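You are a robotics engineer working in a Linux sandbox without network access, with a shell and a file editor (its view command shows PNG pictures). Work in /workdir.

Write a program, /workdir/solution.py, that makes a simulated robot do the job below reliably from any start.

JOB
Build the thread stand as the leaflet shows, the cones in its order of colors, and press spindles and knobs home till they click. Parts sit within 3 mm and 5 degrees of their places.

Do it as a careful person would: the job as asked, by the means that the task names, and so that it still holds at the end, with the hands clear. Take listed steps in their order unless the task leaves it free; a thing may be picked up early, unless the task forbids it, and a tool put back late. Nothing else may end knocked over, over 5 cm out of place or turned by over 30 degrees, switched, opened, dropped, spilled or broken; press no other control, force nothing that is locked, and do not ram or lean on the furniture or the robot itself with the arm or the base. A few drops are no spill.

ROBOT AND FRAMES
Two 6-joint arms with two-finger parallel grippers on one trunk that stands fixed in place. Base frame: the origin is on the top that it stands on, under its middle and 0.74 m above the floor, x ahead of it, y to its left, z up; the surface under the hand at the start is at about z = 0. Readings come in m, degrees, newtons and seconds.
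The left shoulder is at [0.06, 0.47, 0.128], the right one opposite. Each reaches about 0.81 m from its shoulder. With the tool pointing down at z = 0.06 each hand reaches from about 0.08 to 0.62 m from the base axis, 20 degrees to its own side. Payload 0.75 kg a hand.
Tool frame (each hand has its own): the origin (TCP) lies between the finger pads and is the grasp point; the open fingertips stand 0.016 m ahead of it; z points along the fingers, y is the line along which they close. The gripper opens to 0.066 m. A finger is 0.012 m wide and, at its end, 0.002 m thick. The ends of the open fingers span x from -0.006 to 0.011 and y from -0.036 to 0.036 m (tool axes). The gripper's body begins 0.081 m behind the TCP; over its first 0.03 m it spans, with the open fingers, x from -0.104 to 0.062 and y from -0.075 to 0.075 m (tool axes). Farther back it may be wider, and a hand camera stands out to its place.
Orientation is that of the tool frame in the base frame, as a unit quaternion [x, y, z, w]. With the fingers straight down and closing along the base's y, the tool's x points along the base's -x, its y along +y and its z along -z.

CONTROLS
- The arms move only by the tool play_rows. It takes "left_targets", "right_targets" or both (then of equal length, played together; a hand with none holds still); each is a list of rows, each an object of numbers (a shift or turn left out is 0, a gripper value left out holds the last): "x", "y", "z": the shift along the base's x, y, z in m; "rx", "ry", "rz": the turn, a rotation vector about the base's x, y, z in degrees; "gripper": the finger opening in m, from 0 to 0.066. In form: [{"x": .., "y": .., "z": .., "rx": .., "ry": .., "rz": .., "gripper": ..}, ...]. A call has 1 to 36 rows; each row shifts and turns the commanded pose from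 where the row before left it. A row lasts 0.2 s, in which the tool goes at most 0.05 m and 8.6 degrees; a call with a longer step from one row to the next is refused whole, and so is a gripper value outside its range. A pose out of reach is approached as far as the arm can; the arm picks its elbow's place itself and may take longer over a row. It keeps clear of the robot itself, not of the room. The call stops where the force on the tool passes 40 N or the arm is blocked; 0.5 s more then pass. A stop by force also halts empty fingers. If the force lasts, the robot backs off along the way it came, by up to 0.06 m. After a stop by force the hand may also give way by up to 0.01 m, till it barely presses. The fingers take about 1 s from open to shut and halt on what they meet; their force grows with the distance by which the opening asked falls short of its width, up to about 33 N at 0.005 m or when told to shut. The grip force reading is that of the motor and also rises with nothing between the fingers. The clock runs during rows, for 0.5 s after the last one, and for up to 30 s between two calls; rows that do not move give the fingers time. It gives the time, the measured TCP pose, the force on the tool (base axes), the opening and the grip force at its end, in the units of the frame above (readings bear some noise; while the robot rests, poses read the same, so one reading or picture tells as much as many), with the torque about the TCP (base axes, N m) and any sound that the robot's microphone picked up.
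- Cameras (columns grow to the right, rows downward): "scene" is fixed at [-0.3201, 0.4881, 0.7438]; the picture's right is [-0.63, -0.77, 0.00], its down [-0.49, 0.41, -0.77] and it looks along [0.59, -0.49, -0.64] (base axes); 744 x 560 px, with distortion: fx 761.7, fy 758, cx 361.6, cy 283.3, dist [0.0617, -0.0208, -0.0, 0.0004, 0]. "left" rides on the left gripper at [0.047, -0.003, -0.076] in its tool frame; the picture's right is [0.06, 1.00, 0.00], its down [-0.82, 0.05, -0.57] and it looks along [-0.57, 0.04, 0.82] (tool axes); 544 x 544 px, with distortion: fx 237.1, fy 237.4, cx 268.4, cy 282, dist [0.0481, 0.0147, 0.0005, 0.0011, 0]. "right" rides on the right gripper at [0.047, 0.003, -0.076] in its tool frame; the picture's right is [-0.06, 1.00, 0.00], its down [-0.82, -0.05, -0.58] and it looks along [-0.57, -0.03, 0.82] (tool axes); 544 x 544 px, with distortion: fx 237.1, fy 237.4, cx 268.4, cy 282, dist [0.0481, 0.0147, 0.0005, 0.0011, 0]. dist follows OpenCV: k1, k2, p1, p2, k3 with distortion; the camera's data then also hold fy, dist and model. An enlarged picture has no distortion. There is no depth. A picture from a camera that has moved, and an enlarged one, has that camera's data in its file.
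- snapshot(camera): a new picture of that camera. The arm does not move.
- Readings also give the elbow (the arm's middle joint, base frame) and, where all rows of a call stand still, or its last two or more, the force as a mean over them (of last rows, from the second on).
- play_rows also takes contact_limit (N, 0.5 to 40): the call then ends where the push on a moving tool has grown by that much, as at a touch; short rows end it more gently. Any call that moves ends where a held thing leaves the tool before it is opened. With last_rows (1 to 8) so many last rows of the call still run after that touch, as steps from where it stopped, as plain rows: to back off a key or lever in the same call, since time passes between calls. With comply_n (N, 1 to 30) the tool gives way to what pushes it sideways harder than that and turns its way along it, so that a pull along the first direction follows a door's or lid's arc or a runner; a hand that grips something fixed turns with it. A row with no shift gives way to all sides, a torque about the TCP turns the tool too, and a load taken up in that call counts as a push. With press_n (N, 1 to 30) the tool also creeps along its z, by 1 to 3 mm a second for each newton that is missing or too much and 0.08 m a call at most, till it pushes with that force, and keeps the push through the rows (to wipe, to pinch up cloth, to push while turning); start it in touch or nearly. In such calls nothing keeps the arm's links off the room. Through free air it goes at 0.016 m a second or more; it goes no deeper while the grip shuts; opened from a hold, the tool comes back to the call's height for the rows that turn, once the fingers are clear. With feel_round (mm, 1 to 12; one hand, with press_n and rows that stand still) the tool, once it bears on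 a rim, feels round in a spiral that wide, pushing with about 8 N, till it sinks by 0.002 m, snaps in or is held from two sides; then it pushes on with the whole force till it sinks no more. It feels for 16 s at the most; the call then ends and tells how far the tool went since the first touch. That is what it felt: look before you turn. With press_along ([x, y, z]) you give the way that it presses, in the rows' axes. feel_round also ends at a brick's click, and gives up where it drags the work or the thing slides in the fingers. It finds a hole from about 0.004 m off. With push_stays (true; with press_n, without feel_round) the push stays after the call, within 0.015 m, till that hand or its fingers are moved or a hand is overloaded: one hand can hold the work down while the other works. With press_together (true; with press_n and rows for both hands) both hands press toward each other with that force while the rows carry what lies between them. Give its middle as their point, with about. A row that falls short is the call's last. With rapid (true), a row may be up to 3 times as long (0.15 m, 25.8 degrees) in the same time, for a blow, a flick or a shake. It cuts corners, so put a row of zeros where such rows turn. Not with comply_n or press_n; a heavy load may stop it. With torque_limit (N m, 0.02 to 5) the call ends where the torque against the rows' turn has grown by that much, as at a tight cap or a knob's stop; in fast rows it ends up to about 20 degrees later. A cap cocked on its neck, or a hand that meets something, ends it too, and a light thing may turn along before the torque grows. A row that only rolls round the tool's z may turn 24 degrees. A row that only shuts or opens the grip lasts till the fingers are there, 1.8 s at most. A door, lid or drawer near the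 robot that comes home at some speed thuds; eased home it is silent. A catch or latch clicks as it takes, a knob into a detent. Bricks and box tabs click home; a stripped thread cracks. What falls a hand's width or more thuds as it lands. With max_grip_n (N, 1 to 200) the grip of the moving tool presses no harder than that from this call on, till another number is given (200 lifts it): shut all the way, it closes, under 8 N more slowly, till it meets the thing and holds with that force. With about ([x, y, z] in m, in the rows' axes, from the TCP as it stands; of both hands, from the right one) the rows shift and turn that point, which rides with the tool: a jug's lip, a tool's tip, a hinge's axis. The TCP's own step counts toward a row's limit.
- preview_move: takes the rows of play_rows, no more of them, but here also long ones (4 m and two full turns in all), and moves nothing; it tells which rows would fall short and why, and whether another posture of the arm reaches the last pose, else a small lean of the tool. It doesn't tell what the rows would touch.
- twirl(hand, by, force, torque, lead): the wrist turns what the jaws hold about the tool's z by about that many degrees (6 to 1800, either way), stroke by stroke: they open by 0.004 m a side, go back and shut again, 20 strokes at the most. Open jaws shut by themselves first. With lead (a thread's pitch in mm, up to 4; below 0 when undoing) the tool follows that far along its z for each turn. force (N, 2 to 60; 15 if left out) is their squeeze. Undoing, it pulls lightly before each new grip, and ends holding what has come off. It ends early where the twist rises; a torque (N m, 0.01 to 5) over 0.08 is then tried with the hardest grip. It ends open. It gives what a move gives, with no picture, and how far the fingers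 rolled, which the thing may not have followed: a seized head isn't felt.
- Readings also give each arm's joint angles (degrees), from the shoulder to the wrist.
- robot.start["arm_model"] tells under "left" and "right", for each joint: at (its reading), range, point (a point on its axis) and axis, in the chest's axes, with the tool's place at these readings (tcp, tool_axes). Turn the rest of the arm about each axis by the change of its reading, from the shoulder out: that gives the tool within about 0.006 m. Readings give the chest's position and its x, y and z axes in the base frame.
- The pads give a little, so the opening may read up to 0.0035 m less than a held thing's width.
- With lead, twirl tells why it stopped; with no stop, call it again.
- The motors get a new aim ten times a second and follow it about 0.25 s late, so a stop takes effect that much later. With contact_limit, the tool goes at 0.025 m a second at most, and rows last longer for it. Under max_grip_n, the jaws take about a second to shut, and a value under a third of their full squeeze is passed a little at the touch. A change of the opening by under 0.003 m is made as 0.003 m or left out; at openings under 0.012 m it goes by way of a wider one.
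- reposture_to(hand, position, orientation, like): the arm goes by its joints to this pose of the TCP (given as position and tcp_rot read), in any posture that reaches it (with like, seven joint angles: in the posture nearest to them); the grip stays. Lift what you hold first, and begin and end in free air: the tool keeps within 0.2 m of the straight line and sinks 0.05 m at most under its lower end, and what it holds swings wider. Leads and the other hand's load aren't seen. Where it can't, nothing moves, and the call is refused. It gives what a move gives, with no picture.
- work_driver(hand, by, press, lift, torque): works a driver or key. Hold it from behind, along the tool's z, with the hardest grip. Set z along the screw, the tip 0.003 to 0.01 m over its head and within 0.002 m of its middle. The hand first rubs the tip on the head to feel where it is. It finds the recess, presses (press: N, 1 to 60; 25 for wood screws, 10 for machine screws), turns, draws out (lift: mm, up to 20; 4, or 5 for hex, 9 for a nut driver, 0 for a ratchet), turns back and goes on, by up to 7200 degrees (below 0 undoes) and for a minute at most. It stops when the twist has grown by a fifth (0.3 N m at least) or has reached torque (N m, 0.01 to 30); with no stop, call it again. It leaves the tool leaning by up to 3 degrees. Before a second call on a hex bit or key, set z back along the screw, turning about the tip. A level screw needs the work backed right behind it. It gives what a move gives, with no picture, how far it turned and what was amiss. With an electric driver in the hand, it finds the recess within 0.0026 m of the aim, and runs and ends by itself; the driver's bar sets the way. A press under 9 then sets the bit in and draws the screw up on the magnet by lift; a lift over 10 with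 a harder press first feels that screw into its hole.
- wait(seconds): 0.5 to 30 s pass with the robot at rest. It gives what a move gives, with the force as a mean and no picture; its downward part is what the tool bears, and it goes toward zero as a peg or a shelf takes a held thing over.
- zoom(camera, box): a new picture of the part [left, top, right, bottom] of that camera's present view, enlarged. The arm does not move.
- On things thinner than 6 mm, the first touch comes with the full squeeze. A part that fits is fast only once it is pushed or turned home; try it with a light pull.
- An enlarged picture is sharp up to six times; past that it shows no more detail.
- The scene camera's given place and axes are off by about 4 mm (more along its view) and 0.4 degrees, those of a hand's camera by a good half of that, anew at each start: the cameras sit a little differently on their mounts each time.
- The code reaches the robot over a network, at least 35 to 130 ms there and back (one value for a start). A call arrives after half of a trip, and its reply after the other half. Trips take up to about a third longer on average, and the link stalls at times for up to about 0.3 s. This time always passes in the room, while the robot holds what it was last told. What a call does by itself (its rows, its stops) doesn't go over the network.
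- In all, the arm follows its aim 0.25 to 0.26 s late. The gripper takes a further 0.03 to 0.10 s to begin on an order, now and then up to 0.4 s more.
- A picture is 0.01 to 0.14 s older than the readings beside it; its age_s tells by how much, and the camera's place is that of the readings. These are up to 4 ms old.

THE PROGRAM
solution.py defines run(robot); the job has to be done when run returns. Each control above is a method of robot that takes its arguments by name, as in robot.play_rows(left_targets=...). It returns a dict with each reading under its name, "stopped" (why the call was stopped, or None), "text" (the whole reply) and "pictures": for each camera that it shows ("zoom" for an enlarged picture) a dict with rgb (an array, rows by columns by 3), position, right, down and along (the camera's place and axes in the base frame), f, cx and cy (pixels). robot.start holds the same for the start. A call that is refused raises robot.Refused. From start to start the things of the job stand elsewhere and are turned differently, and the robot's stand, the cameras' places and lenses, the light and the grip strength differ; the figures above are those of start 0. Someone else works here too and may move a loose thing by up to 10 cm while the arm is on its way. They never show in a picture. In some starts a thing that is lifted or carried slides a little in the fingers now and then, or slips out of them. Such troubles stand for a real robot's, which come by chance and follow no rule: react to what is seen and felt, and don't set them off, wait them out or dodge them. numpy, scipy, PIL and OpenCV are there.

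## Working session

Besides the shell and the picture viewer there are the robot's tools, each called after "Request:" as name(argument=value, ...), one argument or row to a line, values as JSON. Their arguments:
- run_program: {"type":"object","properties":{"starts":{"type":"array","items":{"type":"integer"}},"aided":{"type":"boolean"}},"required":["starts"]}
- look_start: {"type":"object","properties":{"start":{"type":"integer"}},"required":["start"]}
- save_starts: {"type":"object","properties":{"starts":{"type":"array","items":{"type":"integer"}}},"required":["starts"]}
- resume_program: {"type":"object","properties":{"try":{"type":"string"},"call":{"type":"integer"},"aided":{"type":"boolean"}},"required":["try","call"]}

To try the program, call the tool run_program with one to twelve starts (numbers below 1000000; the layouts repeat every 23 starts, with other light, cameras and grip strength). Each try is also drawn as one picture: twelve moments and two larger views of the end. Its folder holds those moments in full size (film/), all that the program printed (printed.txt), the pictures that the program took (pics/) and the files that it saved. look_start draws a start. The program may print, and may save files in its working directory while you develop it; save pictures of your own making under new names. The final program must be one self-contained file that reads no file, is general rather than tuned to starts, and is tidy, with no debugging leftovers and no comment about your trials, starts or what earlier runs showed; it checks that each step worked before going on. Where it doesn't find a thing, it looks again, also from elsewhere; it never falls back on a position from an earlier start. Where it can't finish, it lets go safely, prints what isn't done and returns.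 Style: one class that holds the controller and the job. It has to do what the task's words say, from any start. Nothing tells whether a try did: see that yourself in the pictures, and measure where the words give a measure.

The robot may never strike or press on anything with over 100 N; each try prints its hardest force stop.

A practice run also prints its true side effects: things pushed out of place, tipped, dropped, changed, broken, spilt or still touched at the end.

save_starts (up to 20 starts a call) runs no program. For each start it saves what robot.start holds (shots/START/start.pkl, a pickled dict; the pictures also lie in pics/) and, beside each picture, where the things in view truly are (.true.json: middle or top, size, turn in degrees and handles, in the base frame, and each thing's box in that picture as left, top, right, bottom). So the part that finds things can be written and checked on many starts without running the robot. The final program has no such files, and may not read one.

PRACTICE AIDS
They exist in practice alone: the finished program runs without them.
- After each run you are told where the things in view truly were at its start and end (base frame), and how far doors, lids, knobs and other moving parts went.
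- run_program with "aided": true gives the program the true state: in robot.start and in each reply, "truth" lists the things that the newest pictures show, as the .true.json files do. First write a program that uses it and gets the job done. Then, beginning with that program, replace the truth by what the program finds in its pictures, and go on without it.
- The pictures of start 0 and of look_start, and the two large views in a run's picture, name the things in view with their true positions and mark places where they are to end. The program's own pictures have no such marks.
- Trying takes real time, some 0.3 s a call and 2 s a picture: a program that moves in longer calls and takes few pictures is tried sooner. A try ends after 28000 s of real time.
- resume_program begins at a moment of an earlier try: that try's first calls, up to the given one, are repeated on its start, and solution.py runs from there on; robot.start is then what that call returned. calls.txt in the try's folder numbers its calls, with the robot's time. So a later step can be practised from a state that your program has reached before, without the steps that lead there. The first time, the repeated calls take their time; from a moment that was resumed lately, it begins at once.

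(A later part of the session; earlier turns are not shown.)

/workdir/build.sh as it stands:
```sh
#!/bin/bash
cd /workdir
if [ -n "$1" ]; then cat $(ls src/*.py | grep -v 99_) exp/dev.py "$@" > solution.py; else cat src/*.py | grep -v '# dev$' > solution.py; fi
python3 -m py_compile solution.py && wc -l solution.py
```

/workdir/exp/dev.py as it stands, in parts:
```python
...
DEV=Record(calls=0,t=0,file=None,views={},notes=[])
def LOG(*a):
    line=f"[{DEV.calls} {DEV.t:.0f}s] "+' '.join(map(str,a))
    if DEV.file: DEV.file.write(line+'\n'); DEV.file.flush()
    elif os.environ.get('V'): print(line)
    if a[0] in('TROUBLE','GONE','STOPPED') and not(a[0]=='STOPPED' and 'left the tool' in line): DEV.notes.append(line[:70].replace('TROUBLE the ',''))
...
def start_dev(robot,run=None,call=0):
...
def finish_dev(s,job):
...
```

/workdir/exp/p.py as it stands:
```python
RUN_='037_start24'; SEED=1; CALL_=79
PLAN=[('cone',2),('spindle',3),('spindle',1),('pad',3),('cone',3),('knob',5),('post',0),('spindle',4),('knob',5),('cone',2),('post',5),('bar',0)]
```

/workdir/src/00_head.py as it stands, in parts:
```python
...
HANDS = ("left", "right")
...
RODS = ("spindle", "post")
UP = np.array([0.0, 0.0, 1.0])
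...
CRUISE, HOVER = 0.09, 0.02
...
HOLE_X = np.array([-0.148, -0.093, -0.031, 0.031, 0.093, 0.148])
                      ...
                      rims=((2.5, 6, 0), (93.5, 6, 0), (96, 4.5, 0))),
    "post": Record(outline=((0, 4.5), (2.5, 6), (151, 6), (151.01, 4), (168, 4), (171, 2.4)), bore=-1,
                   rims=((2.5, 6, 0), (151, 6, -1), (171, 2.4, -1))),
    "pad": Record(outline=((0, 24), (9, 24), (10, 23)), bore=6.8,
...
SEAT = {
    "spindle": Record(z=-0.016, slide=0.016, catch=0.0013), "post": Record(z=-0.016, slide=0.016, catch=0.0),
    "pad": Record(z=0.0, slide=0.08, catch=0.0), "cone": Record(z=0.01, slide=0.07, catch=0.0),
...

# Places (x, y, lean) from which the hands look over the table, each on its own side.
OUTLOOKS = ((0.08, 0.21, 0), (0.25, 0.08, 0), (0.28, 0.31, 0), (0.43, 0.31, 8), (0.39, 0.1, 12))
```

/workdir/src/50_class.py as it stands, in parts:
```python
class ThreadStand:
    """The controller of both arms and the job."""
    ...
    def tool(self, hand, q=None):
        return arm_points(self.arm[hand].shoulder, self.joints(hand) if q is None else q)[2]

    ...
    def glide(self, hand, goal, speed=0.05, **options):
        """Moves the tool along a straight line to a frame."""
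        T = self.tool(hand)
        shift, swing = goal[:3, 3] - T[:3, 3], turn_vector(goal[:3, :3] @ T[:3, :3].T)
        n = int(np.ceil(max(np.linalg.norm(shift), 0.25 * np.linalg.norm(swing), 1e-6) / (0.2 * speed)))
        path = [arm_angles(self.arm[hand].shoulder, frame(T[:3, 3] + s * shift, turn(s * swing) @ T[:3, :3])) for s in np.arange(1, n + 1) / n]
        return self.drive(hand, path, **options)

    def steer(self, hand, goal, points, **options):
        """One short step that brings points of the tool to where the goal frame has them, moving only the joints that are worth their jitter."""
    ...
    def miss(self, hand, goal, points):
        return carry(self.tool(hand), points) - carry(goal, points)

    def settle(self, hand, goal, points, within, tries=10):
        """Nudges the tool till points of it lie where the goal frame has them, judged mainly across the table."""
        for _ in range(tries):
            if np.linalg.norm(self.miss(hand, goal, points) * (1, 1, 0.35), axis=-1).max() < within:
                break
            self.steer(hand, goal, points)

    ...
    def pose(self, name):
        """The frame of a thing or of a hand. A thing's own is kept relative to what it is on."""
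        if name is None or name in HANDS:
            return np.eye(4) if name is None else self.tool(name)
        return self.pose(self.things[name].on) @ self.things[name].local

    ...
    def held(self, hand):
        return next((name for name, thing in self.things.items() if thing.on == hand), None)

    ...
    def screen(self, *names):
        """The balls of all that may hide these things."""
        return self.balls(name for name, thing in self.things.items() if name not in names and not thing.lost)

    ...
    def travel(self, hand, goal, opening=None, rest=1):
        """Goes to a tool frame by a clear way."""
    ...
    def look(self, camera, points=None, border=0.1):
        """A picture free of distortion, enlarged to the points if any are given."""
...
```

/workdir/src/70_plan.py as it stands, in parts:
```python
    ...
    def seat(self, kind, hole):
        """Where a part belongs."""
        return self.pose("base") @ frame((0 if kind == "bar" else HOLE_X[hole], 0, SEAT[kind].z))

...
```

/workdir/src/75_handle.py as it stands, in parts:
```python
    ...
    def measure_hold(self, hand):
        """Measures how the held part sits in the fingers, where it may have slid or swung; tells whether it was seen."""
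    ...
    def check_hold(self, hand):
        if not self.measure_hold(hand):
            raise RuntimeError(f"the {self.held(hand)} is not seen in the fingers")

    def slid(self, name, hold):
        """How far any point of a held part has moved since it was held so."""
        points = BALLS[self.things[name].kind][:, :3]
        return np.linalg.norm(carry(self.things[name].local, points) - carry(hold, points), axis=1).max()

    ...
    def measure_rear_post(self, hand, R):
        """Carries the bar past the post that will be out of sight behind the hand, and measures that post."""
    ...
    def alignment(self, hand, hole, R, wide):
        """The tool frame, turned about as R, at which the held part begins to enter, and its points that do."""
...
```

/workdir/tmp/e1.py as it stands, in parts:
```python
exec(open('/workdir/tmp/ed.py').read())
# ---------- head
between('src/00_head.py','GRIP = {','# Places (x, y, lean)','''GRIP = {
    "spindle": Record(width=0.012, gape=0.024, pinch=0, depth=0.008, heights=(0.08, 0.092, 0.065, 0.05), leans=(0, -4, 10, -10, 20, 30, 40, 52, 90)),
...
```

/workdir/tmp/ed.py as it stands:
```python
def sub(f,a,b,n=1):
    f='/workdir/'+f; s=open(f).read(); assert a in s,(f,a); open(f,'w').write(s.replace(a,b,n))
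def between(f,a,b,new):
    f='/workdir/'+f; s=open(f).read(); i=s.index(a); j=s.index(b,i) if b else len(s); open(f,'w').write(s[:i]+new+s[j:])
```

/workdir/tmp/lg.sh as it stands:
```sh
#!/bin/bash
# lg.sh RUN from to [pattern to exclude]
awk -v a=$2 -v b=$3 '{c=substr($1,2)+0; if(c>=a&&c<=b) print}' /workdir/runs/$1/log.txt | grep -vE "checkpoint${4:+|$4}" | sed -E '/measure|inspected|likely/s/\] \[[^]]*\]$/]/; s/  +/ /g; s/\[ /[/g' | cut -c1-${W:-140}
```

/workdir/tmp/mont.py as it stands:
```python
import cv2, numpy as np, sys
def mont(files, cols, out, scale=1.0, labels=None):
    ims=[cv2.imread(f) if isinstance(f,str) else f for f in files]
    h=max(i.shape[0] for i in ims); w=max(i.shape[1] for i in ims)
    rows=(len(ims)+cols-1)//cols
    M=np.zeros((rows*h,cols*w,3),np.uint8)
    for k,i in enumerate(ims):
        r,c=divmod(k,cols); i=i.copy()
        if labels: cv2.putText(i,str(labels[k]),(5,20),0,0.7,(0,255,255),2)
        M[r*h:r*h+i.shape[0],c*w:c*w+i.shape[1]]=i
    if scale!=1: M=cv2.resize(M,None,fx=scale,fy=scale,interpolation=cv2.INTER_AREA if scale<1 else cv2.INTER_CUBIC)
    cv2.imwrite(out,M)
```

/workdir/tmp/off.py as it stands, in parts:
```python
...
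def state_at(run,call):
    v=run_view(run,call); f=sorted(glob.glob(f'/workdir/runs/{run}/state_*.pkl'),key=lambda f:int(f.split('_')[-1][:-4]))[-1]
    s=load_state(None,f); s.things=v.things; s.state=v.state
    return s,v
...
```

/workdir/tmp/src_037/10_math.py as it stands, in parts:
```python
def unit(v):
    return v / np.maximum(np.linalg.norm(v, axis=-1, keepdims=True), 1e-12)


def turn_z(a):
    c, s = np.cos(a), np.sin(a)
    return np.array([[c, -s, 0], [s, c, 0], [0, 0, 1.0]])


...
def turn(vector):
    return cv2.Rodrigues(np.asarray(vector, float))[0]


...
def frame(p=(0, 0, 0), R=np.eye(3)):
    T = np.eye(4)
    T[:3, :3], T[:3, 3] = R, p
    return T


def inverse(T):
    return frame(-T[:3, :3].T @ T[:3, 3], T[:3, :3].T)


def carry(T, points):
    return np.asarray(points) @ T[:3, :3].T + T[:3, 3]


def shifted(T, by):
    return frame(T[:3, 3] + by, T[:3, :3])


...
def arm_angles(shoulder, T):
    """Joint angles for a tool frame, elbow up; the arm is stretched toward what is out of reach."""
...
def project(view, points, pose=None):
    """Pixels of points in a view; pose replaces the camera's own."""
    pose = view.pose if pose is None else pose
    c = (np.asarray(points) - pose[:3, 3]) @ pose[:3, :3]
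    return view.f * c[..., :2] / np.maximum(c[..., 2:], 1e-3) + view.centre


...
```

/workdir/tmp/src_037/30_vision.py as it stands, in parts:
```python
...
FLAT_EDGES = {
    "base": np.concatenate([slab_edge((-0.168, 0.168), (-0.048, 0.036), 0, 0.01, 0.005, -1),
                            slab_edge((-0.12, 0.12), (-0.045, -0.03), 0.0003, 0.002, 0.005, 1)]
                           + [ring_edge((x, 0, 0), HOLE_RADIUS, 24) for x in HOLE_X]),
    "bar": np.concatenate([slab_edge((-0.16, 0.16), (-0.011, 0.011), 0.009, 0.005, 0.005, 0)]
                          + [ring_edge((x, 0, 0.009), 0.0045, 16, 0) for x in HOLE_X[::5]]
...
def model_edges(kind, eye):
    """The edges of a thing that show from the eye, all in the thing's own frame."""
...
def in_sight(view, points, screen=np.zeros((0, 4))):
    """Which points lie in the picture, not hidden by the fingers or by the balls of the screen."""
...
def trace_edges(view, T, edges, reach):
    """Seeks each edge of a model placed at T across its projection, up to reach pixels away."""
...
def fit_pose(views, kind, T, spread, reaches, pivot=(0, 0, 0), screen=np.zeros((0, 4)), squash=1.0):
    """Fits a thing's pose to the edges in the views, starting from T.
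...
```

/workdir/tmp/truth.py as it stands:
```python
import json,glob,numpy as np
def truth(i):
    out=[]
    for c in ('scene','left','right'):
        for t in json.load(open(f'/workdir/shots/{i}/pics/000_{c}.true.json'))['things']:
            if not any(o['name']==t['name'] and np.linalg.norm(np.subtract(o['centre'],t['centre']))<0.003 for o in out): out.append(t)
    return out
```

View /workdir/tmp/m.png

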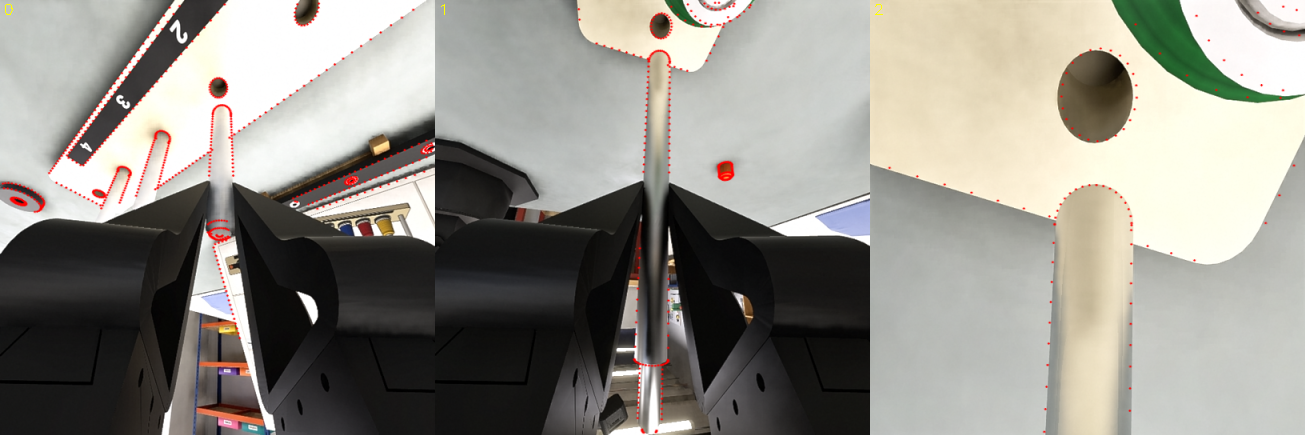

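```bash
cd /workdir && cat > exp/ent.py <<'E'
def swung_fn(self, hand, goal, feet):
    shoulder = self.arm[hand].shoulder
    axis = turn_z(arm_angles(shoulder, goal)[0])[:, 1]
    axis = axis / np.cross(axis, carry(goal, feet).mean(0) - shoulder)[2]
    return lambda height: frame(shoulder, turn(height * axis)) @ frame(-shoulder) @ goal
def enter_push(self, hand, goal, feet, forces=(0, 3, 6, 9, 12)):
    swung = swung_fn(self, hand, goal, feet); trace=[]
    self.glide(hand, swung(0.009), 0.04)
    for height in (0.0065, 0.004, 0.002):
        self.steer(hand, swung(height), feet)
    self.settle(hand, swung(0.002), feet, 0.0005 + 0.0002 * len(feet))
    trace.append(self.miss(hand, goal, feet).ravel() * 1e3)
    force, reached = 0, 0.002
    for _ in range(7):
        self.steer(hand, swung(-0.002 if reached > 0.001 and not force else -0.004), feet, touching=True, push=(carry(goal, feet).mean(0), -force * UP) if force else None)
        trace.append(self.miss(hand, goal, feet).ravel() * 1e3)
        before, reached = reached, self.miss(hand, goal, feet)[:, 2].mean()
        if reached < -0.0037 or force >= 9: break
        if reached > before - 0.001: force += 3
    LOG("  try", *np.round(trace, 1))
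    return reached < -0.0037
def enter_arc(self, hand, goal, feet):
    swung = swung_fn(self, hand, goal, feet); trace=[]
    far = np.linalg.norm((carry(goal, feet).mean(0) - self.arm[hand].shoulder)[:2])
    self.glide(hand, swung(0.009), 0.04)
    for height in (0.0065, 0.004, 0.002):
        self.steer(hand, swung(height), feet)
    self.settle(hand, swung(0.002), feet, 0.0005 + 0.0002 * len(feet))
    trace.append(self.miss(hand, goal, feet).ravel() * 1e3)
    depth, reached, most = 0.0, 0.002, 0.006 * np.clip(far ** 2 / 0.2, 1, 2)
    for _ in range(7):
        low = swung(-0.002 - depth)
        if len(feet) == 1: low = shifted(low, ((carry(swung(-0.002), feet) - carry(low, feet))[0]) * (1, 1, 0))
        self.steer(hand, low, feet, touching=True)
        trace.append(self.miss(hand, goal, feet).ravel() * 1e3)
        before, reached = reached, self.miss(hand, goal, feet)[:, 2].mean()
        if reached < -0.0037 or (depth >= most and reached > before - 0.0003): break
        depth = min(depth + (0.004 if reached < 0.001 else 0.002), most)
    LOG("  try", *np.round(trace, 1))
    return reached < -0.0037
def run(robot):
    s=start_dev(robot,RUN,CALL)
    def job():
        hand=next(filter(s.held,HANDS)); name=s.held(hand); thing=s.things[name]
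        variants=dict(old=ThreadStand.enter,push=enter_push,arc=enter_arc); res={k:'' for k in variants}; calls={k:0 for k in variants}
        for n in range(N):
            s.unrest=0.7
            seating=s.seating(hand,name,thing.local,HOLE)
            if name=='bar' and n%3==0: s.measure_rear_post(hand,seating.tool[:3,:3])
            s.travel(hand,seating.hover,rest=3); wide=s.look(hand); s.check_hold(hand)
            hold=thing.local; goal,feet=s.alignment(hand,HOLE,seating.tool[:3,:3],wide)
            k=list(variants)[n%3]; LOG('variant',k); c=DEV.calls
            ok=variants[k](s,hand,goal,feet); calls[k]+=DEV.calls-c
            if thing.kind not in RODS: s.measure_hold(hand); ok=ok and s.slid(name,hold)<0.0025
            res[k]+='+' if ok else '.'
            s.glide(hand,shifted(goal,HOVER*UP),0.04,touching=True)
        print(res,calls)
    finish_dev(s,job)
E
echo "RUN,CALL,HOLE,N='045_start67',573,5,36" > exp/p.py; ./build.sh exp/ent.py exp/p.py
```

```text
2076 solution.py
```

Request:
resume_program(
  try="045_start67",
  call=573,
)

```text
start 67: the program ran to its end; ended at 1008 s after 62 calls; force stops 0; side effects: ts post1 is still touched; picture: runs/046_start67/film.png
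truly, at the start (base frame, m): thread stand base middle [0.304, -0.022, 0.011], turned -90.0 degrees; felt pad middle [0.138, -0.24, 0.005], turned 99.0 degrees; embroidery cone middle [0.078, 0.112, 0.035], turned 91.0 degrees; felt pad middle [0.405, -0.148, 0.005], turned -4.0 degrees; embroidery cone middle [0.302, 0.203, 0.035], turned -27.0 degrees; felt pad middle [0.255, -0.286, 0.005], turned -98.0 degrees; embroidery cone middle [0.434, -0.232, 0.035], turned -170.0 degrees; felt pad middle [0.363, -0.324, 0.005], turned 89.0 degrees; embroidery cone middle [0.39, 0.254, 0.035], turned 143.0 degrees; thread guide bar middle [0.466, 0.035, 0.017], turned -89.0 degrees; guide post middle [0.253, 0.381, 0.091], turned -100.0 degrees; guide post middle [0.238, 0.292, 0.091], turned -100.0 degrees; spindle middle [0.21, 0.388, 0.053], turned -100.0 degrees; spindle middle [0.202, 0.343, 0.053], turned -100.0 degrees; spindle middle [0.195, 0.299, 0.053], turned -100.0 degrees; spindle middle [0.245, 0.336, 0.053], turned -100.0 degrees
truly, at the end (base frame, m): thread stand base middle [0.304, -0.022, 0.011], turned -90.0 degrees; felt pad middle [0.31, 0.009, 0.026], turned -32.0 degrees; embroidery cone middle [0.31, 0.071, 0.066], turned 124.0 degrees; felt pad middle [0.31, -0.115, 0.026], turned 93.0 degrees; embroidery cone middle [0.31, 0.01, 0.066], turned -45.0 degrees; felt pad middle [0.31, -0.053, 0.026], turned -91.0 degrees; embroidery cone middle [0.309, -0.053, 0.066], turned -129.0 degrees; felt pad middle [0.31, 0.071, 0.026], turned -13.0 degrees; embroidery cone middle [0.311, -0.114, 0.066], turned 66.0 degrees; thread guide bar middle [0.466, 0.035, 0.017], turned -89.0 degrees; guide post middle [0.253, 0.38, 0.091], turned -100.0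 degrees; guide post middle [0.311, -0.168, 0.124], turned -180.0 degrees; post knob middle [0.453, -0.312, 0.01], turned -54.0 degrees; post knob middle [0.174, 0.023, 0.01], turned -60.0 degrees; batten rest middle [0.466, 0.035, 0.006], turned -89.0 degrees; leaflet middle [0.61, 0.05, 0.133], turned -92.0 degrees

Traceback (most recent call last):
  File "solution.py", line 2013, in finish_dev
    try: job(); msg='finished'
         ~~~^^
  File "solution.py", line 2067, in job
    s.travel(hand,seating.hover,rest=3); wide=s.look(hand); s.check_hold(hand)
                  ^^^^^^^^^^^^^
AttributeError: 'types.SimpleNamespace' object has no attribute 'hover'
 calls 635 cpu 2
```

```bash
cd /workdir && W=200 tmp/lg.sh 046_start67 0 2000 | head -30; grep -n "" runs/046_start67/calls.txt | tail -3 | cut -c1-200
```

```text
[577 937s] hold post 2 0.74 102 moved [0.1 0.22 -0.2 ] [-0.65 -0.1 0.5 ] w 10.8
[578 937s] measure base 0.96 79 [-0.63 -0.23 0.37] [0. 0.02]
[578 937s] variant old
[595 959s] try [-0.6 -1.1 0.6] [-0. 0.7 -2.2] [-0.1 -0.4 -2.7] [-0. -0.1 -2.8]
[599 963s] hold post 2 0.77 99 moved [-1.35 0.32 1.24] [1.11 -0.23 -0.86] w 10.8
[600 963s] measure base 0.9 73 [-0.14 -0.26 -0.03] [-0.04 -0.01]
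[600 963s] variant push
[618 985s] try [-0.2 -0.4 2.4] [1.2 -2.3 3.7] [-0.3 2.2 -1.2] [0.3 0.9 -1.5] [-0.1 1.6 -2.2] [-0.7 7.1 -13.8]
[622 991s] hold post 2 0.81 96 moved [-5.04 -0.25 3.43] [3.25 0.16 -2.27] w 10.8
[623 991s] measure base 0.99 87 [-0.03 0.32 0.24] [0.01 0.01]
[623 991s] variant arc
[634 1006s] try [0.5 -0.4 0.9] [-0.5 -0.3 -5.1]
[635 1008s] Traceback (most recent call last):
 File "solution.py", line 2013, in finish_dev
 try: job(); msg='finished'
 ~~~^^
 File "solution.py", line 2067, in job
 s.travel(hand,seating.hover,rest=3); wide=s.look(hand); s.check_hold(hand)
 ^^^^^^^^^^^^^
AttributeError: 'types.SimpleNamespace' object has no attribute 'hover'

633:633 1004.7 s play_rows
634:634 1005.9 s play_rows
635:635 1007.8 s play_rows
```

```bash
cd /workdir && python3 - <<'E'
exec(open('tmp/ed.py').read())
sub('exp/ent.py',"            if name=='bar' and n%3==0","            if seating.cost==np.inf: break\n            if name=='bar' and n%3==0")
sub('exp/ent.py',"variants=dict(old=ThreadStand.enter,push=enter_push,arc=enter_arc)","variants=dict(old=ThreadStand.enter,arc=enter_arc)")
sub('exp/ent.py',"k=list(variants)[n%3]","k=list(variants)[n%2]")
E
echo "RUN,CALL,HOLE,N='045_start51',534,0,20" > exp/p.py; ./build.sh exp/ent.py exp/p.py
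```

```text
2077 solution.py
```

Request:
resume_program(
  try="045_start51",
  call=534,
)

```text
start 51: the program ran to its end; ended at 1212 s after 326 calls; force stops 0; side effects: ts bar is still touched; picture: runs/047_start51/film.png
truly, at the start (base frame, m): thread stand base middle [0.131, 0.048, 0.011], turned 81.0 degrees; felt pad middle [0.476, -0.26, 0.005], turned 148.0 degrees; embroidery cone middle [0.331, -0.104, 0.035], turned -105.0 degrees; felt pad middle [0.457, -0.121, 0.005], turned 127.0 degrees; embroidery cone middle [0.357, 0.12, 0.035], turned 33.0 degrees; felt pad middle [0.33, -0.02, 0.005], turned 99.0 degrees; embroidery cone middle [0.313, 0.217, 0.035], turned -75.0 degrees; felt pad middle [0.29, -0.324, 0.005], turned 25.0 degrees; embroidery cone middle [0.305, -0.211, 0.035], turned -7.0 degrees; thread guide bar middle [0.475, 0.029, 0.017], turned -92.0 degrees; guide post middle [0.247, 0.394, 0.091], turned -68.0 degrees; guide post middle [0.281, 0.31, 0.091], turned -68.0 degrees; spindle middle [0.206, 0.377, 0.053], turned -68.0 degrees; spindle middle [0.223, 0.335, 0.053], turned -68.0 degrees; spindle middle [0.24, 0.294, 0.053], turned -68.0 degrees; spindle middle [0.264, 0.352, 0.053], turned -68.0 degrees
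truly, at the end (base frame, m): thread stand base middle [0.131, 0.048, 0.011], turned 81.0 degrees; felt pad middle [0.12, 0.018, 0.026], turned -167.0 degrees; embroidery cone middle [0.111, -0.044, 0.066], turned -72.0 degrees; felt pad middle [0.111, -0.044, 0.026], turned -154.0 degrees; embroidery cone middle [0.121, 0.017, 0.066], turned 6.0 degrees; felt pad middle [0.138, 0.14, 0.026], turned 84.0 degrees; embroidery cone middle [0.129, 0.079, 0.066], turned -102.0 degrees; felt pad middle [0.129, 0.079, 0.026], turned -141.0 degrees; embroidery cone middle [0.14, 0.141, 0.066], turned 58.0 degrees; thread guide bar middle [0.124, 0.047, 0.197], turned -98.0 degrees; guide post middle [0.147, 0.195, 0.092], turned -117.0 degrees; guide post middle [0.102, -0.098, 0.092], turned -120.0 degrees; spindle middle [0.111, -0.043, 0.054], turned -172.0 degrees; spindle middle [0.129, 0.079, 0.054], turned 1.0 degrees; spindle middle [0.12, 0.018, 0.054], turned -174.0 degrees; spindle middle [0.139, 0.14, 0.054], turned -101.0 degrees
{'old': '....+.....', 'arc': '..+.++....'} {'old': 107, 'arc': 78}

finished calls 860 cpu 10
```

```bash
cd /workdir && W=230 tmp/lg.sh 047_start51 0 2000 'measure base' | sed -E 's/^\[[0-9]+ [0-9]+s\] //; s/ w 21.1//' | awk '/variant/{printf "%s ",$2; next} /^try/{print; t=1; next} /^hold/{if(t)print "      ",$0; t=0; next} /measure post/{if(n++<6)print}' | head -50
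```

```text
measure post 2 0.49 57 [0.04 0.12 0.2 ] [0.14 -0.22]
measure post 1 0.64 69 [0.05 -0.14 0.32] [-0.01 -0.61]
old try [0.5 -0.2 2.1 0.3 -0.2 2.8] [-0.9 -0.4 0.8 -0.7 -0.5 2.2] [0.7 -1.9 2. 0.1 -1.8 1.3] [0.7 -2.5 3.6 1. -2.6 -0.2] [0.1 -3. 4.5 0.1 -3. -1.1] [0.2 -3.3 4.9 0.2 -3.4 -1.5]
       hold bar 0.89 161 moved [0.08 -0.03 -0.06] [-1.31 -0.04 0.5 ]
measure post 1 0.68 69 [0.08 -0.03 0.19] [0.03 -0.56]
arc try [-0. 0.6 1.3 -0.7 0.7 0.8] [-1.6 -1.4 0.8 0.4 -1.7 -1. ] [0.5 -1. -5.9 0.5 -1. -3.8]
       hold bar 0.91 164 moved [-0.23 0.02 -0.07] [2.59 -0.01 -0.95]
measure post 1 0.62 71 [0.01 -0.07 0.18] [0.02 -0.71]
old try [0.3 0.6 1.1 0.4 0.6 2.4] [-0.5 -0.9 1.3 -0.7 -0.8 1.8] [0.5 -2. 2.7 -0.3 -1.9 0.7] [-1.2 -2.8 4.3 -0.1 -3. -1.3] [0.7 -2.4 3.4 -1.1 -2.2 -0.6] [0.4 -2.4 3.1 -0.1 -2.3 -0.5]
       hold bar 0.9 163 moved [0.08 0.03 -0.07] [-0.8 -0.09 0.28]
measure post 2 0.57 69 [-0.05 0.22 0.22] [0.13 -0.18]
measure post 1 0.63 69 [0.09 -0.05 0.15] [0.05 -0.71]
arc try [-0.5 0.7 2.1 0.2 0.6 1.1] [1.7 -1.3 2.6 -1.2 -0.8 -0.1] [-0.1 -1.6 2.9 -0.2 -1.6 -0.4] [0.4 -2.3 3.1 0.6 -2.3 -0. ] [0.2 -3.1 3.1 0.1 -3.1 -0.2]
       hold bar 0.88 159 moved [0.03 0.01 0.04] [-0.66 -0.04 0.24]
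old try [0.5 0.5 0.3 -0.1 0.6 2.3] [-2. -0.8 0.5 -0.8 -1. 0.7] [0.2 -1.1 -4.9 -0.6 -0.9 -5.7]
       hold bar 0.94 171 moved [-0.19 0.01 -0.06] [2.22 0. -0.76]
arc try [0.5 -0.1 4.1 0.2 -0.1 0.3] [0.7 -0.2 1. 0.4 -0.2 -1.2] [-0.5 -0.3 -6.5 -0.5 -0.3 -4.7]
       hold bar 0.93 168 moved [0.02 -0. -0.03] [-0.01 0.04 0. ]
old try [0.2 -0.5 0.6 0.1 -0.5 3. ] [0.8 -2. 0.9 -0.2 -1.9 0.9] [0.8 -2.7 3.6 0.9 -2.7 -1.8]
       hold bar 0.91 163 moved [0.1 -0. -0.05] [-1.08 0.01 0.35]
arc try [0. 0.4 2.7 0.3 0.4 2.2] [1.1 -1.6 3. 0.8 -1.6 0.4] [-0.2 -2.5 3. -0.3 -2.5 0.2] [-0.5 -3.4 2.4 1.1 -3.7 0.5] [1.1 -4.9 3.4 1.2 -5. -0.5]
       hold bar 0.9 162 moved [0.11 0.02 -0.1 ] [-0.82 -0.03 0.28]
old try [0.1 0.5 2.6 -0.1 0.6 3.3] [-0.1 0.9 -6.8 -0.2 0.9 -1. ]
       hold bar 0.85 154 moved [0.05 0.01 0. ] [-0.84 -0. 0.31]
arc try [-0.2 0.5 1.8 0.1 0.4 2.3] [-0.3 0.2 -2.3 0.1 0.2 0.3] [0.3 -0.8 -5.8 0.2 -0.8 -2.7]
       hold bar 0.91 165 moved [-0.02 0.01 0.05] [0. 0.04 -0. ]
old try [0.3 -0.5 1.8 -0.6 -0.4 2.7] [-0.5 -1.3 1.6 0.8 -1.5 0.4] [-0.1 -1.4 1.9 -0.3 -1.4 0.2] [-0.7 -1.1 1.5 0. -1.2 0.6] [-0.4 -2.7 4.4 -0.6 -2.7 -2.6] [0.5 -3.3 4.7 0.5 -3.4 -3. ]
       hold bar 0.9 162 moved [0.11 -0. -0.17] [-1.52 0.07 0.6 ]
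arc try [-0.1 0.5 2.5 -0.1 0.5 1.7] [-0.3 -0.2 -1.2 0.2 -0.3 -0.8] [-0.2 -0.1 -9.9 0.2 -0.2 -5.1]
       hold bar 0.9 162 moved [-0.02 0.01 0.04] [0.03 0.09 -0.01]
old try [-0.2 0.3 2.8 0.1 0.3 3.7] [-2. -0.4 0.5 0.8 -0.9 2.2] [0.4 -3. 2.3 0.5 -3.1 0.2] [0.7 -2.1 2.9 -0.1 -2. -0.4] [-1.5 -2.1 3.2 0.6 -2.4 -0.5] [0.5 -2.3 3. 0.9 -2.4 -0.7]
       hold bar 0.89 161 moved [0.03 0.03 -0.01] [-0.75 -0.03 0.31]
arc try [0.1 -0.2 4.2 0.5 -0.3 1.3] [0.2 -0.7 2.2 0.2 -0.7 0.5] [0.4 -1.1 2.1 0.4 -1.1 0.4] [0.6 -3. 2.3 0.7 -3. 0.2] [0.6 -4. 2.1 -0.2 -3.9 0.7]
       hold bar 0.89 161 moved [0.02 0.02 -0.05] [-0.32 -0. 0.14]
old try [0.8 -0.4 2.1 0.5 -0.3 4.2] [-1. -2.1 2.3 0.9 -2.4 0.6] [-0.3 -2.7 2.9 1.1 -2.9 -0. ] [0.7 -3.5 3.5 0.3 -3.5 -0.7] [0.3 -4.2 4.2 -0.4 -4.2 -1.7] [1.4 -4.1 4.4 0.4 -4.1 -1.9]
       hold bar 0.9 162 moved [0.08 0.05 -0.05] [-1.21 -0.11 0.54]
arc try [-0.6 -0.1 2.1 0.2 -0.3 1.3] [0.9 -0.9 1.7 -0.3 -0.7 1. ] [-1.2 -1.8 2.2 -0.3 -1.9 0.5] [1.3 -3.6 2.3 0.5 -3.5 0.7] [-0.3 -4.7 3.2 1.5 -5. -0.4]
       hold bar 0.8 144 moved [0.05 0.01 -0.04] [-0.67 0.04 0.31]
old try [-0.4 0.2 1.1 -0.4 0.2 3.8] [1.2 -2.2 2.6 0.6 -2.1 -0. ] [-0. -2.3 2.3 -0.6 -2.2 0.3] [0.3 -2.4 2.3 0.1 -2.4 0.4] [0.7 -3.8 3.9 0. -3.8 -1.3] [1. -4.2 4.5 0.6 -4.3 -2. ]
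       hold bar 0.87 155 moved [0.09 0.02 -0.18] [-1.27 -0.04 0.62]
arc try [-0.1 0.9 1.3 -0.3 0.9 0.2] [-0.1 -0. 0.4 -0.2 -0. -1.1] [-0. -2.3 -0.8 -0.1 -2.3 -2.7] [1.1 -1. -7.4 -0.1 -0.8 -4.7]
       hold bar 0.93 167 moved [-0.31 0.02 0.15] [3.09 -0.03 -1.45]
old try [0.1 0.2 1. 0.1 0.2 1.9] [-0.4 0.1 0.8 -0.3 0.1 2.1] [-0. -0.4 0.7 -0. -0.4 1.6] [0.3 -2.4 2.6 0.7 -2.4 0.3] [0.1 -2.6 2.9 0.5 -2.7 -0.2] [0.4 -3. 3.6 0. -3. -0.8]
       hold bar 0.88 159 moved [0.06 0.04 -0.06] [-0.81 -0.09 0.36]
arc try [-0. 0.4 3.9 -0.4 0.4 1.7] [-0.9 -1.3 0. -1.3 -1.2 -1.8] [1.2 -1.9 -4.8 1.1 -1.9 -4. ]
       hold bar 0.92 168 moved [-0.2 0.01 0.07] [2.24 -0.01 -0.95]
```

```bash
cd /workdir && cat > tmp/t_z.py <<'E'
exec(open('/workdir/tmp/off.py').read())
from collections import defaultdict
from multiprocessing import Pool
def one(run):
    out=[]; mate=None
    for l in open(f'/workdir/runs/{run}/log.txt'):
        m=re.match(r'\[(\d+) \d+s\] +(.*)',l)
        if not m: continue
        t=m[2]
        if t.startswith(('mate','pick','press')): mate=('cone' if 'cone' in t else t.split()[1]) if t.startswith('mate') else None; done=set()
        if t.startswith('lowered'): mate=None
        k=re.match(r'measure ((?:spindle|post) \d)',t)
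        if k and mate and k[1] not in done:
            done.add(k[1])
            s,v=state_at(run,int(m[1])); th=s.things[k[1]]
            if th.hole is None: continue
            T=s.seat(th.kind,th.hole)
            f=fit_pose([v],th.kind,T,(0.0003,0.0003,0.003,0.002,0.002,0),(0.003,0.002,0.001,0.0005),(0,0,0),s.screen(k[1]))
            if f.share>0.45: out.append((mate,(f.pose-T)[2,3]*1e3,f.share))
    return out
runs=[os.path.basename(r) for r in sorted(glob.glob('/workdir/runs/045*'))]
D=defaultdict(list)
for o in Pool(4).map(one,runs):
    for k,z,sh in o: D[k].append(z)
for k,v in D.items(): print(k,len(v),np.percentile(v,[10,25,50,75,90]))
E
nproc; time python3 tmp/t_z.py
```

```text
2
pad 49 [0.86 1.09 1.27 1.51 1.68]
cone 35 [0.3  0.71 1.07 1.39 1.65]
bar 36 [0.32 0.78 1.22 1.6  1.95]
knob 21 [1.05 1.39 1.76 2.51 3.13]
real	0m13.744s
user	0m24.493s
sys	0m0.685s
```

```bash
cd /workdir && cat > tmp/t_z2.py <<'E'
exec(open('/workdir/tmp/off.py').read())
from collections import defaultdict
from multiprocessing import Pool
def one(run):
    V=defaultdict(list); mate=None; seenbar=False
    for l in open(f'/workdir/runs/{run}/log.txt'):
        m=re.match(r'\[(\d+) \d+s\] +(.*)',l)
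        if not m: continue
        t=m[2]
        if t.startswith(('mate','pick','press')): mate=t.split()[1] if t.startswith('mate') else None
        if t.startswith('try') and mate=='bar': break
        k=re.match(r'measure (post \d)',t)
        if k and mate in('post','bar'): V[k[1]].append(int(m[1]))
    out=[]
    for name,calls in V.items():
        sv=[state_at(run,c) for c in calls]; s=sv[-1][0]; th=s.things[name]; views=[v for _,v in sv]
        T=shifted(s.pose('base')@frame((HOLE_X[th.hole],0,-0.015)),0*UP)
        f=fit_pose(views,'post',T,(0.0004,0.0004,0.0003,0.012,0.012,0),(0.004,0.002,0.001),(0,0,0),s.screen(name))
        P=f.pose; res={}
        # triangulate each rim by itself
        for key,(z,r) in dict(shoulder=(151,6),tip=(171,2.4)).items():
            FLAT_EDGES['ring']=None; pts=[]; 
            A=[];b=[]
            for it,reach in enumerate((0.002,0.001,0.0007)):
                c=np.array([0,0,z/1000]) if it==0 else c
                A=[];b=[]
                for v in views:
                    eye=carry(inverse(P),v.pose[:3,3]); e=model_edges('post',eye); e=e[(np.abs(e[:,2]-z/1000)<2e-5)&(np.abs(e[:,8])<0.1)]
                    e=e.copy(); e[:,:3]+=c-(0,0,z/1000); e=e[in_sight(v,carry(P,e[:,:3]))]
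                    if len(e)<5: continue
                    sc=v.f/np.linalg.norm(eye-c); tr=trace_edges(v,P,e,max(2,reach*sc))
                    at=project(v,carry(P,tr.points)); J=np.stack([((project(v,carry(P,tr.points+1e-4*d))-at)*tr.normal).sum(1)/1e-4 for d in np.eye(3)],1)/sc
                    A.append(J); b.append(((tr.pixels-at)*tr.normal).sum(1)/sc)
                if len(A)<2: break
                A=np.concatenate(A); b=np.concatenate(b)
                x=least_squares(lambda x:np.r_[(A@x-b)/2e-4,x/0.01],np.zeros(3),loss='cauchy',x_scale=1e-3).x; c=c+x
            else: res[key]=carry(P,c)[2]*1e3
        d=[unit(v.pose[:3,3]-carry(P,(0,0,.16))) for v in views]
        out.append((run[-7:],name,round(np.degrees(np.arccos(min(a@b for a in d for b in d))) if len(d)>1 else 0),res))
    return out
runs=[os.path.basename(r) for r in sorted(glob.glob('/workdir/runs/04[45]*'))]
R=[x for o in Pool(2).map(one,runs) for x in o if x[2]>25]
for k in('shoulder','tip'): v=[r[3][k] for r in R if k in r[3]]; print(k,len(v),np.percentile(v,[10,25,50,75,90]))
E
time python3 tmp/t_z2.py 2>&1 | tail
```

```text
shoulder 17 [155.54 155.83 156.21 156.44 156.88]
tip 17 [176.49 176.98 177.15 177.51 177.89]
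real	0m6.995s
user	0m12.239s
sys	0m0.763s
```

```bash
cd /workdir && python3 - <<'E'
exec(open('tmp/ed.py').read())
sub('src/00_head.py','(151, 6), (151.01, 4)','(150, 6), (150.01, 4)')
sub('src/00_head.py','(151, 6, -1)','(150, 6, -1)')
between('src/00_head.py','''    "spindle": Record(z=-0.016''','}\n\n# Places','''    "spindle": Record(z=-0.015, slide=0.015, catch=0.0015), "post": Record(z=-0.015, slide=0.015, catch=0.0),
    "pad": Record(z=0.0, slide=0.081, catch=0.0), "cone": Record(z=0.01, slide=0.071, catch=0.0),
    "bar": Record(z=0.135, slide=0.021, catch=0.0), "knob": Record(z=0.144, slide=0.012, catch=0.0013),
''')
E
echo "RUN,CALL,HOLE,N='045_start51',534,0,20" > exp/p.py; ./build.sh exp/ent.py exp/p.py
```

```text
2077 solution.py
```

Request:
resume_program(
  try="045_start51",
  call=534,
)

```text
start 51: the program ran to its end; ended at 1188 s after 303 calls; force stops 0; side effects: ts bar is still touched; picture: runs/048_start51/film.png
truly, at the start (base frame, m): thread stand base middle [0.131, 0.048, 0.011], turned 81.0 degrees; felt pad middle [0.476, -0.26, 0.005], turned 148.0 degrees; embroidery cone middle [0.331, -0.104, 0.035], turned -105.0 degrees; felt pad middle [0.457, -0.121, 0.005], turned 127.0 degrees; embroidery cone middle [0.357, 0.12, 0.035], turned 33.0 degrees; felt pad middle [0.33, -0.02, 0.005], turned 99.0 degrees; embroidery cone middle [0.313, 0.217, 0.035], turned -75.0 degrees; felt pad middle [0.29, -0.324, 0.005], turned 25.0 degrees; embroidery cone middle [0.305, -0.211, 0.035], turned -7.0 degrees; thread guide bar middle [0.475, 0.029, 0.017], turned -92.0 degrees; guide post middle [0.247, 0.394, 0.091], turned -68.0 degrees; guide post middle [0.281, 0.31, 0.091], turned -68.0 degrees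; spindle middle [0.206, 0.377, 0.053], turned -68.0 degrees; spindle middle [0.223, 0.335, 0.053], turned -68.0 degrees; spindle middle [0.24, 0.294, 0.053], turned -68.0 degrees; spindle middle [0.264, 0.352, 0.053], turned -68.0 degrees
truly, at the end (base frame, m): thread stand base middle [0.131, 0.048, 0.011], turned 81.0 degrees; felt pad middle [0.12, 0.018, 0.026], turned -167.0 degrees; embroidery cone middle [0.111, -0.044, 0.066], turned -72.0 degrees; felt pad middle [0.111, -0.044, 0.026], turned -154.0 degrees; embroidery cone middle [0.121, 0.017, 0.066], turned 6.0 degrees; felt pad middle [0.138, 0.14, 0.026], turned 84.0 degrees; embroidery cone middle [0.129, 0.079, 0.066], turned -102.0 degrees; felt pad middle [0.129, 0.079, 0.026], turned -141.0 degrees; embroidery cone middle [0.14, 0.141, 0.066], turned 58.0 degrees; thread guide bar middle [0.125, 0.05, 0.2], turned -99.0 degrees; guide post middle [0.147, 0.195, 0.092], turned -118.0 degrees; guide post middle [0.102, -0.098, 0.092], turned -120.0 degrees; spindle middle [0.111, -0.043, 0.054], turned -172.0 degrees; spindle middle [0.129, 0.079, 0.054], turned 1.0 degrees; spindle middle [0.12, 0.018, 0.054], turned -174.0 degrees; spindle middle [0.139, 0.14, 0.054], turned -101.0 degrees
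{'old': '.++..++..+', 'arc': '.++++++.++'} {'old': 94, 'arc': 68}

finished calls 837 cpu 10
```

```bash
cd /workdir && cat > tmp/ent.sh <<'E'
W=230 /workdir/tmp/lg.sh $1 0 3000 'measure base' | sed -E 's/^\[[0-9]+ [0-9]+s\] //; s/ w [0-9.]+$//' | awk '/variant/{printf "%s ",$2; next} /^try/{if(t)print ""; printf "%s", $0; t=1; next} /^hold/{if(t){sub(/.*moved/,""); print " || "$0}; t=0; next} /measure post/{if(n++<3)print}' | sed -E 's/try //; s/\] (\[[^]]*\] ){2,}(\[[^]]*\] \[[^]]*\]  ?\|\|)/] ... \2/'
E
bash tmp/ent.sh 048_start51
```

```text
measure post 2 0.71 81 [-0. -0.04 0.18] [0.11 0.01]
measure post 1 0.83 87 [-0.05 -0.01 -0. ] [0.09 0.09]
old [0.4 -0.5 1.5 -0.5 -0.4 3.2] [0.7 -1.1 -0.3 0.1 -1. 0.1] [-0.6 -3. -0.5 -0.2 -3. -3.4] [0.4 -3.2 -2.9 0.6 -3.2 -7.4] ||  [-0.18 -0.03 0.18] [1.13 0.12 -0.4 ]
measure post 1 0.86 89 [0.04 -0.01 -0.19] [0.06 -0.01]
arc [-0.3 0.2 4.4 0.1 0.1 3.6] [0.3 -1.6 0.2 0.2 -1.6 0.3] [0.3 -1.9 0.5 0.3 -1.9 0.1] [-0.3 -3. 0.3 -0.6 -3. 0.1] ||  [0.04 0. -0.04] [-0.21 0.06 0.07]
old [-0.1 0.3 2.4 -0.4 0.4 4.3] [-0. -0. -3.2 0.4 -0.1 -3.2] [0.6 -0.8 -7.2 1.2 -0.9 -5.3] ||  [0.02 0.02 -0.1 ] [-0.03 0. 0.01]
arc [0.3 -0.5 2.5 -0.3 -0.4 1.7] [0.4 -0.5 -2.1 -0.1 -0.4 -0.6] [0.6 -1.3 -7.9 -0.3 -1.2 -3.5] ||  [-0. 0. -0.02] [-0.01 0.05 0.01]
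old [-0.8 0.3 1. -0.1 0.2 2.1] [-0.2 -0.2 -3.4 -1. -0.1 -0.3] [-1.7 0. -7. 0.1 -0.3 -5.1] ||  [-0.02 0.01 0.01] [-0.01 0.03 0. ]
arc [-0.4 0.3 0.4 -0.3 0.2 0.5] [0.6 -0. -1.2 0.5 0. -0.3] [-0.1 -0.2 -7.4 -0.7 -0.1 -3.6] ||  [-0.02 0.01 0.04] [0.01 -0.03 -0. ]
old [0.3 -0.4 2.4 -0.4 -0.3 2.3] [0.1 0.6 -5.6 0. 0.6 -0.8] [0.7 -0.2 -6.1 0.4 -0.2 -2.9] ||  [2.17 -0.02 5.99] [0.66 0.12 -0.22]
arc [0.3 0.3 2.8 0.1 0.3 2.5] [0.3 -0.7 -1.9 0.6 -0.7 -0.5] [-0.3 -1.1 -6.3 -0.2 -1.1 -2.5] ||  [-0.01 -0. 0.04] [0.01 0.02 -0. ]
old [-0.1 -0.5 3.5 -0.4 -0.5 2.6] [-1.1 -0.7 -1.2 -1.6 -0.7 0.3] [0.5 0.4 -8.2 1. 0.4 -6.5] ||  [0.38 0.02 0.11] [-2.54 -0.14 0.91]
arc [-0.2 0.8 3.1 -0. 0.7 2.8] [0.4 -1.5 -2.9 0.2 -1.5 -1.4] [0.2 -0.8 -7.3 0.2 -0.8 -3. ] ||  [-0. 0.01 0.01] [0.01 0. -0. ]
old [-0.7 -0. 0.6 0.2 -0.2 3.9] [-0.7 -0.5 -1.3 0. -0.7 0.3] [-0.1 -0.5 -5.1 0. -0.6 -3.9] ||  [-0.01 0.01 0.03] [0. -0.01 -0. ]
arc [0.1 -0.1 1.7 0.3 -0.1 2.2] [0.7 -0.7 -2. 0.5 -0.7 -0.3] [0.7 -1. -6.4 0.5 -1. -2.7] ||  [0.02 0.03 -0.1 ] [-0.03 -0.04 0.01]
old [0.3 -0.1 2.5 0.2 -0.1 3.1] [0.5 -0.5 -0.6 0. -0.4 1.3] [0.6 -0.2 -6.3 -0.4 -0. -5. ] ||  [-0.01 0.02 0.04] [0.01 -0.04 -0. ]
arc [0.4 0.5 3.1 0. 0.5 2.3] [0.2 0.2 -4.7 0.2 0.2 -1.3] [0.4 -0.4 -9.2 0.3 -0.5 -3.7] ||  [-0.02 0.02 0.05] [0.02 -0.04 -0.01]
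old [-0.4 -0.2 1. -0. -0.3 3.7] [0.8 -1.6 -0.3 0. -1.5 0.1] [0.3 -2.1 -2.9 0.3 -2.1 -4.4] [0.4 -2.7 -5.1 -0.6 -2.6 -7.4] ||  [-0.27 0.01 0.01] [1.75 0.01 -0.65]
arc [-0.6 -0.2 3.1 0.2 -0.3 2.1] [1. -0.8 -1.6 -0.6 -0.6 -0.6] [1. -0.6 -6.9 0.3 -0.5 -2.6] ||  [-0.39 0.02 -0.1 ] [2.54 0.06 -0.82]
old [-0. 0.5 1.4 0.6 0.4 3. ] [-1.2 -0.8 -1.5 -0.3 -1. 0.3] [-0.2 -0.9 -7.1 -0.4 -0.9 -5.6] ||  [0.34 0.02 0.04] [-2.27 -0.1 0.72]
arc [0.4 0.7 3. 0.1 0.7 1.1] [-0.9 1. -3.2 -0.4 0.9 -1.5] [-0.3 -1.2 -9.2 -0.4 -1.2 -6.2] ||  [-0.01 0.02 0. ] [0.01 -0.03 -0. ]
old [0.4 0.3 1.1 0.3 0.3 2.2] [-0.2 -0.2 -2.4 -0.5 -0.2 0.3] [-1.3 0.1 -5.4 0.3 -0.2 -3.2] ||  [-0.04 -0.01 0.1 ] [0.02 0.05 -0.01]
arc [0.2 0.4 3.9 -0. 0.4 2.5] [0.5 -0.2 -1.1 -0.1 -0.1 -0.4] [0.7 -1.3 -4.7 0.5 -1.2 -3.1] ||  [0.02 0.01 -0.08] [-0.04 -0.01 0.01]
```

```bash
cd /workdir && echo "RUN,CALL,HOLE,N='045_start67',143,2,28" > exp/p.py; ./build.sh exp/ent.py exp/p.py
```

```text
2077 solution.py
```

Request:
resume_program(
  try="045_start67",
  call=143,
)

```text
start 67: the program ran to its end; ended at 842 s after 443 calls; force stops 0; side effects: ts spindle1 is still touched; picture: runs/049_start67/film.png
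truly, at the start (base frame, m): thread stand base middle [0.304, -0.022, 0.011], turned -90.0 degrees; felt pad middle [0.138, -0.24, 0.005], turned 99.0 degrees; embroidery cone middle [0.078, 0.112, 0.035], turned 91.0 degrees; felt pad middle [0.405, -0.148, 0.005], turned -4.0 degrees; embroidery cone middle [0.302, 0.203, 0.035], turned -27.0 degrees; felt pad middle [0.255, -0.286, 0.005], turned -98.0 degrees; embroidery cone middle [0.434, -0.232, 0.035], turned -170.0 degrees; felt pad middle [0.363, -0.324, 0.005], turned 89.0 degrees; embroidery cone middle [0.39, 0.254, 0.035], turned 143.0 degrees; thread guide bar middle [0.466, 0.035, 0.017], turned -89.0 degrees; guide post middle [0.253, 0.381, 0.091], turned -100.0 degrees; guide post middle [0.238, 0.292, 0.091], turned -100.0 degrees; spindle middle [0.21, 0.388, 0.053], turned -100.0 degrees; spindle middle [0.202, 0.343, 0.053], turned -100.0 degrees; spindle middle [0.195, 0.299, 0.053], turned -100.0 degrees; spindle middle [0.245, 0.336, 0.053], turned -100.0 degrees
truly, at the end (base frame, m): thread stand base middle [0.304, -0.022, 0.011], turned -90.0 degrees; embroidery cone middle [0.078, 0.112, 0.035], turned 91.0 degrees; felt pad middle [0.405, -0.148, 0.005], turned -4.0 degrees; embroidery cone middle [0.302, 0.203, 0.035], turned -27.0 degrees; felt pad middle [0.255, -0.286, 0.005], turned -98.0 degrees; embroidery cone middle [0.434, -0.232, 0.035], turned -170.0 degrees; felt pad middle [0.363, -0.324, 0.005], turned 89.0 degrees; embroidery cone middle [0.39, 0.254, 0.035], turned 143.0 degrees; thread guide bar middle [0.466, 0.035, 0.017], turned -89.0 degrees; guide post middle [0.253, 0.38, 0.091], turned -100.0 degrees; guide post middle [0.238, 0.292, 0.091], turned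 -100.0 degrees; spindle middle [0.31, -0.053, 0.055], turned -121.0 degrees; spindle middle [0.309, 0.01, 0.083], turned -155.0 degrees; spindle middle [0.31, -0.115, 0.055], turned 167.0 degrees; spindle middle [0.245, 0.336, 0.053], turned -100.0 degrees; post knob middle [0.174, 0.023, 0.01], turned -60.0 degrees
{'old': '+.++++.++++++.', 'arc': '+++.++.+++.+++'} {'old': 155, 'arc': 147}

finished calls 586 cpu 34
```

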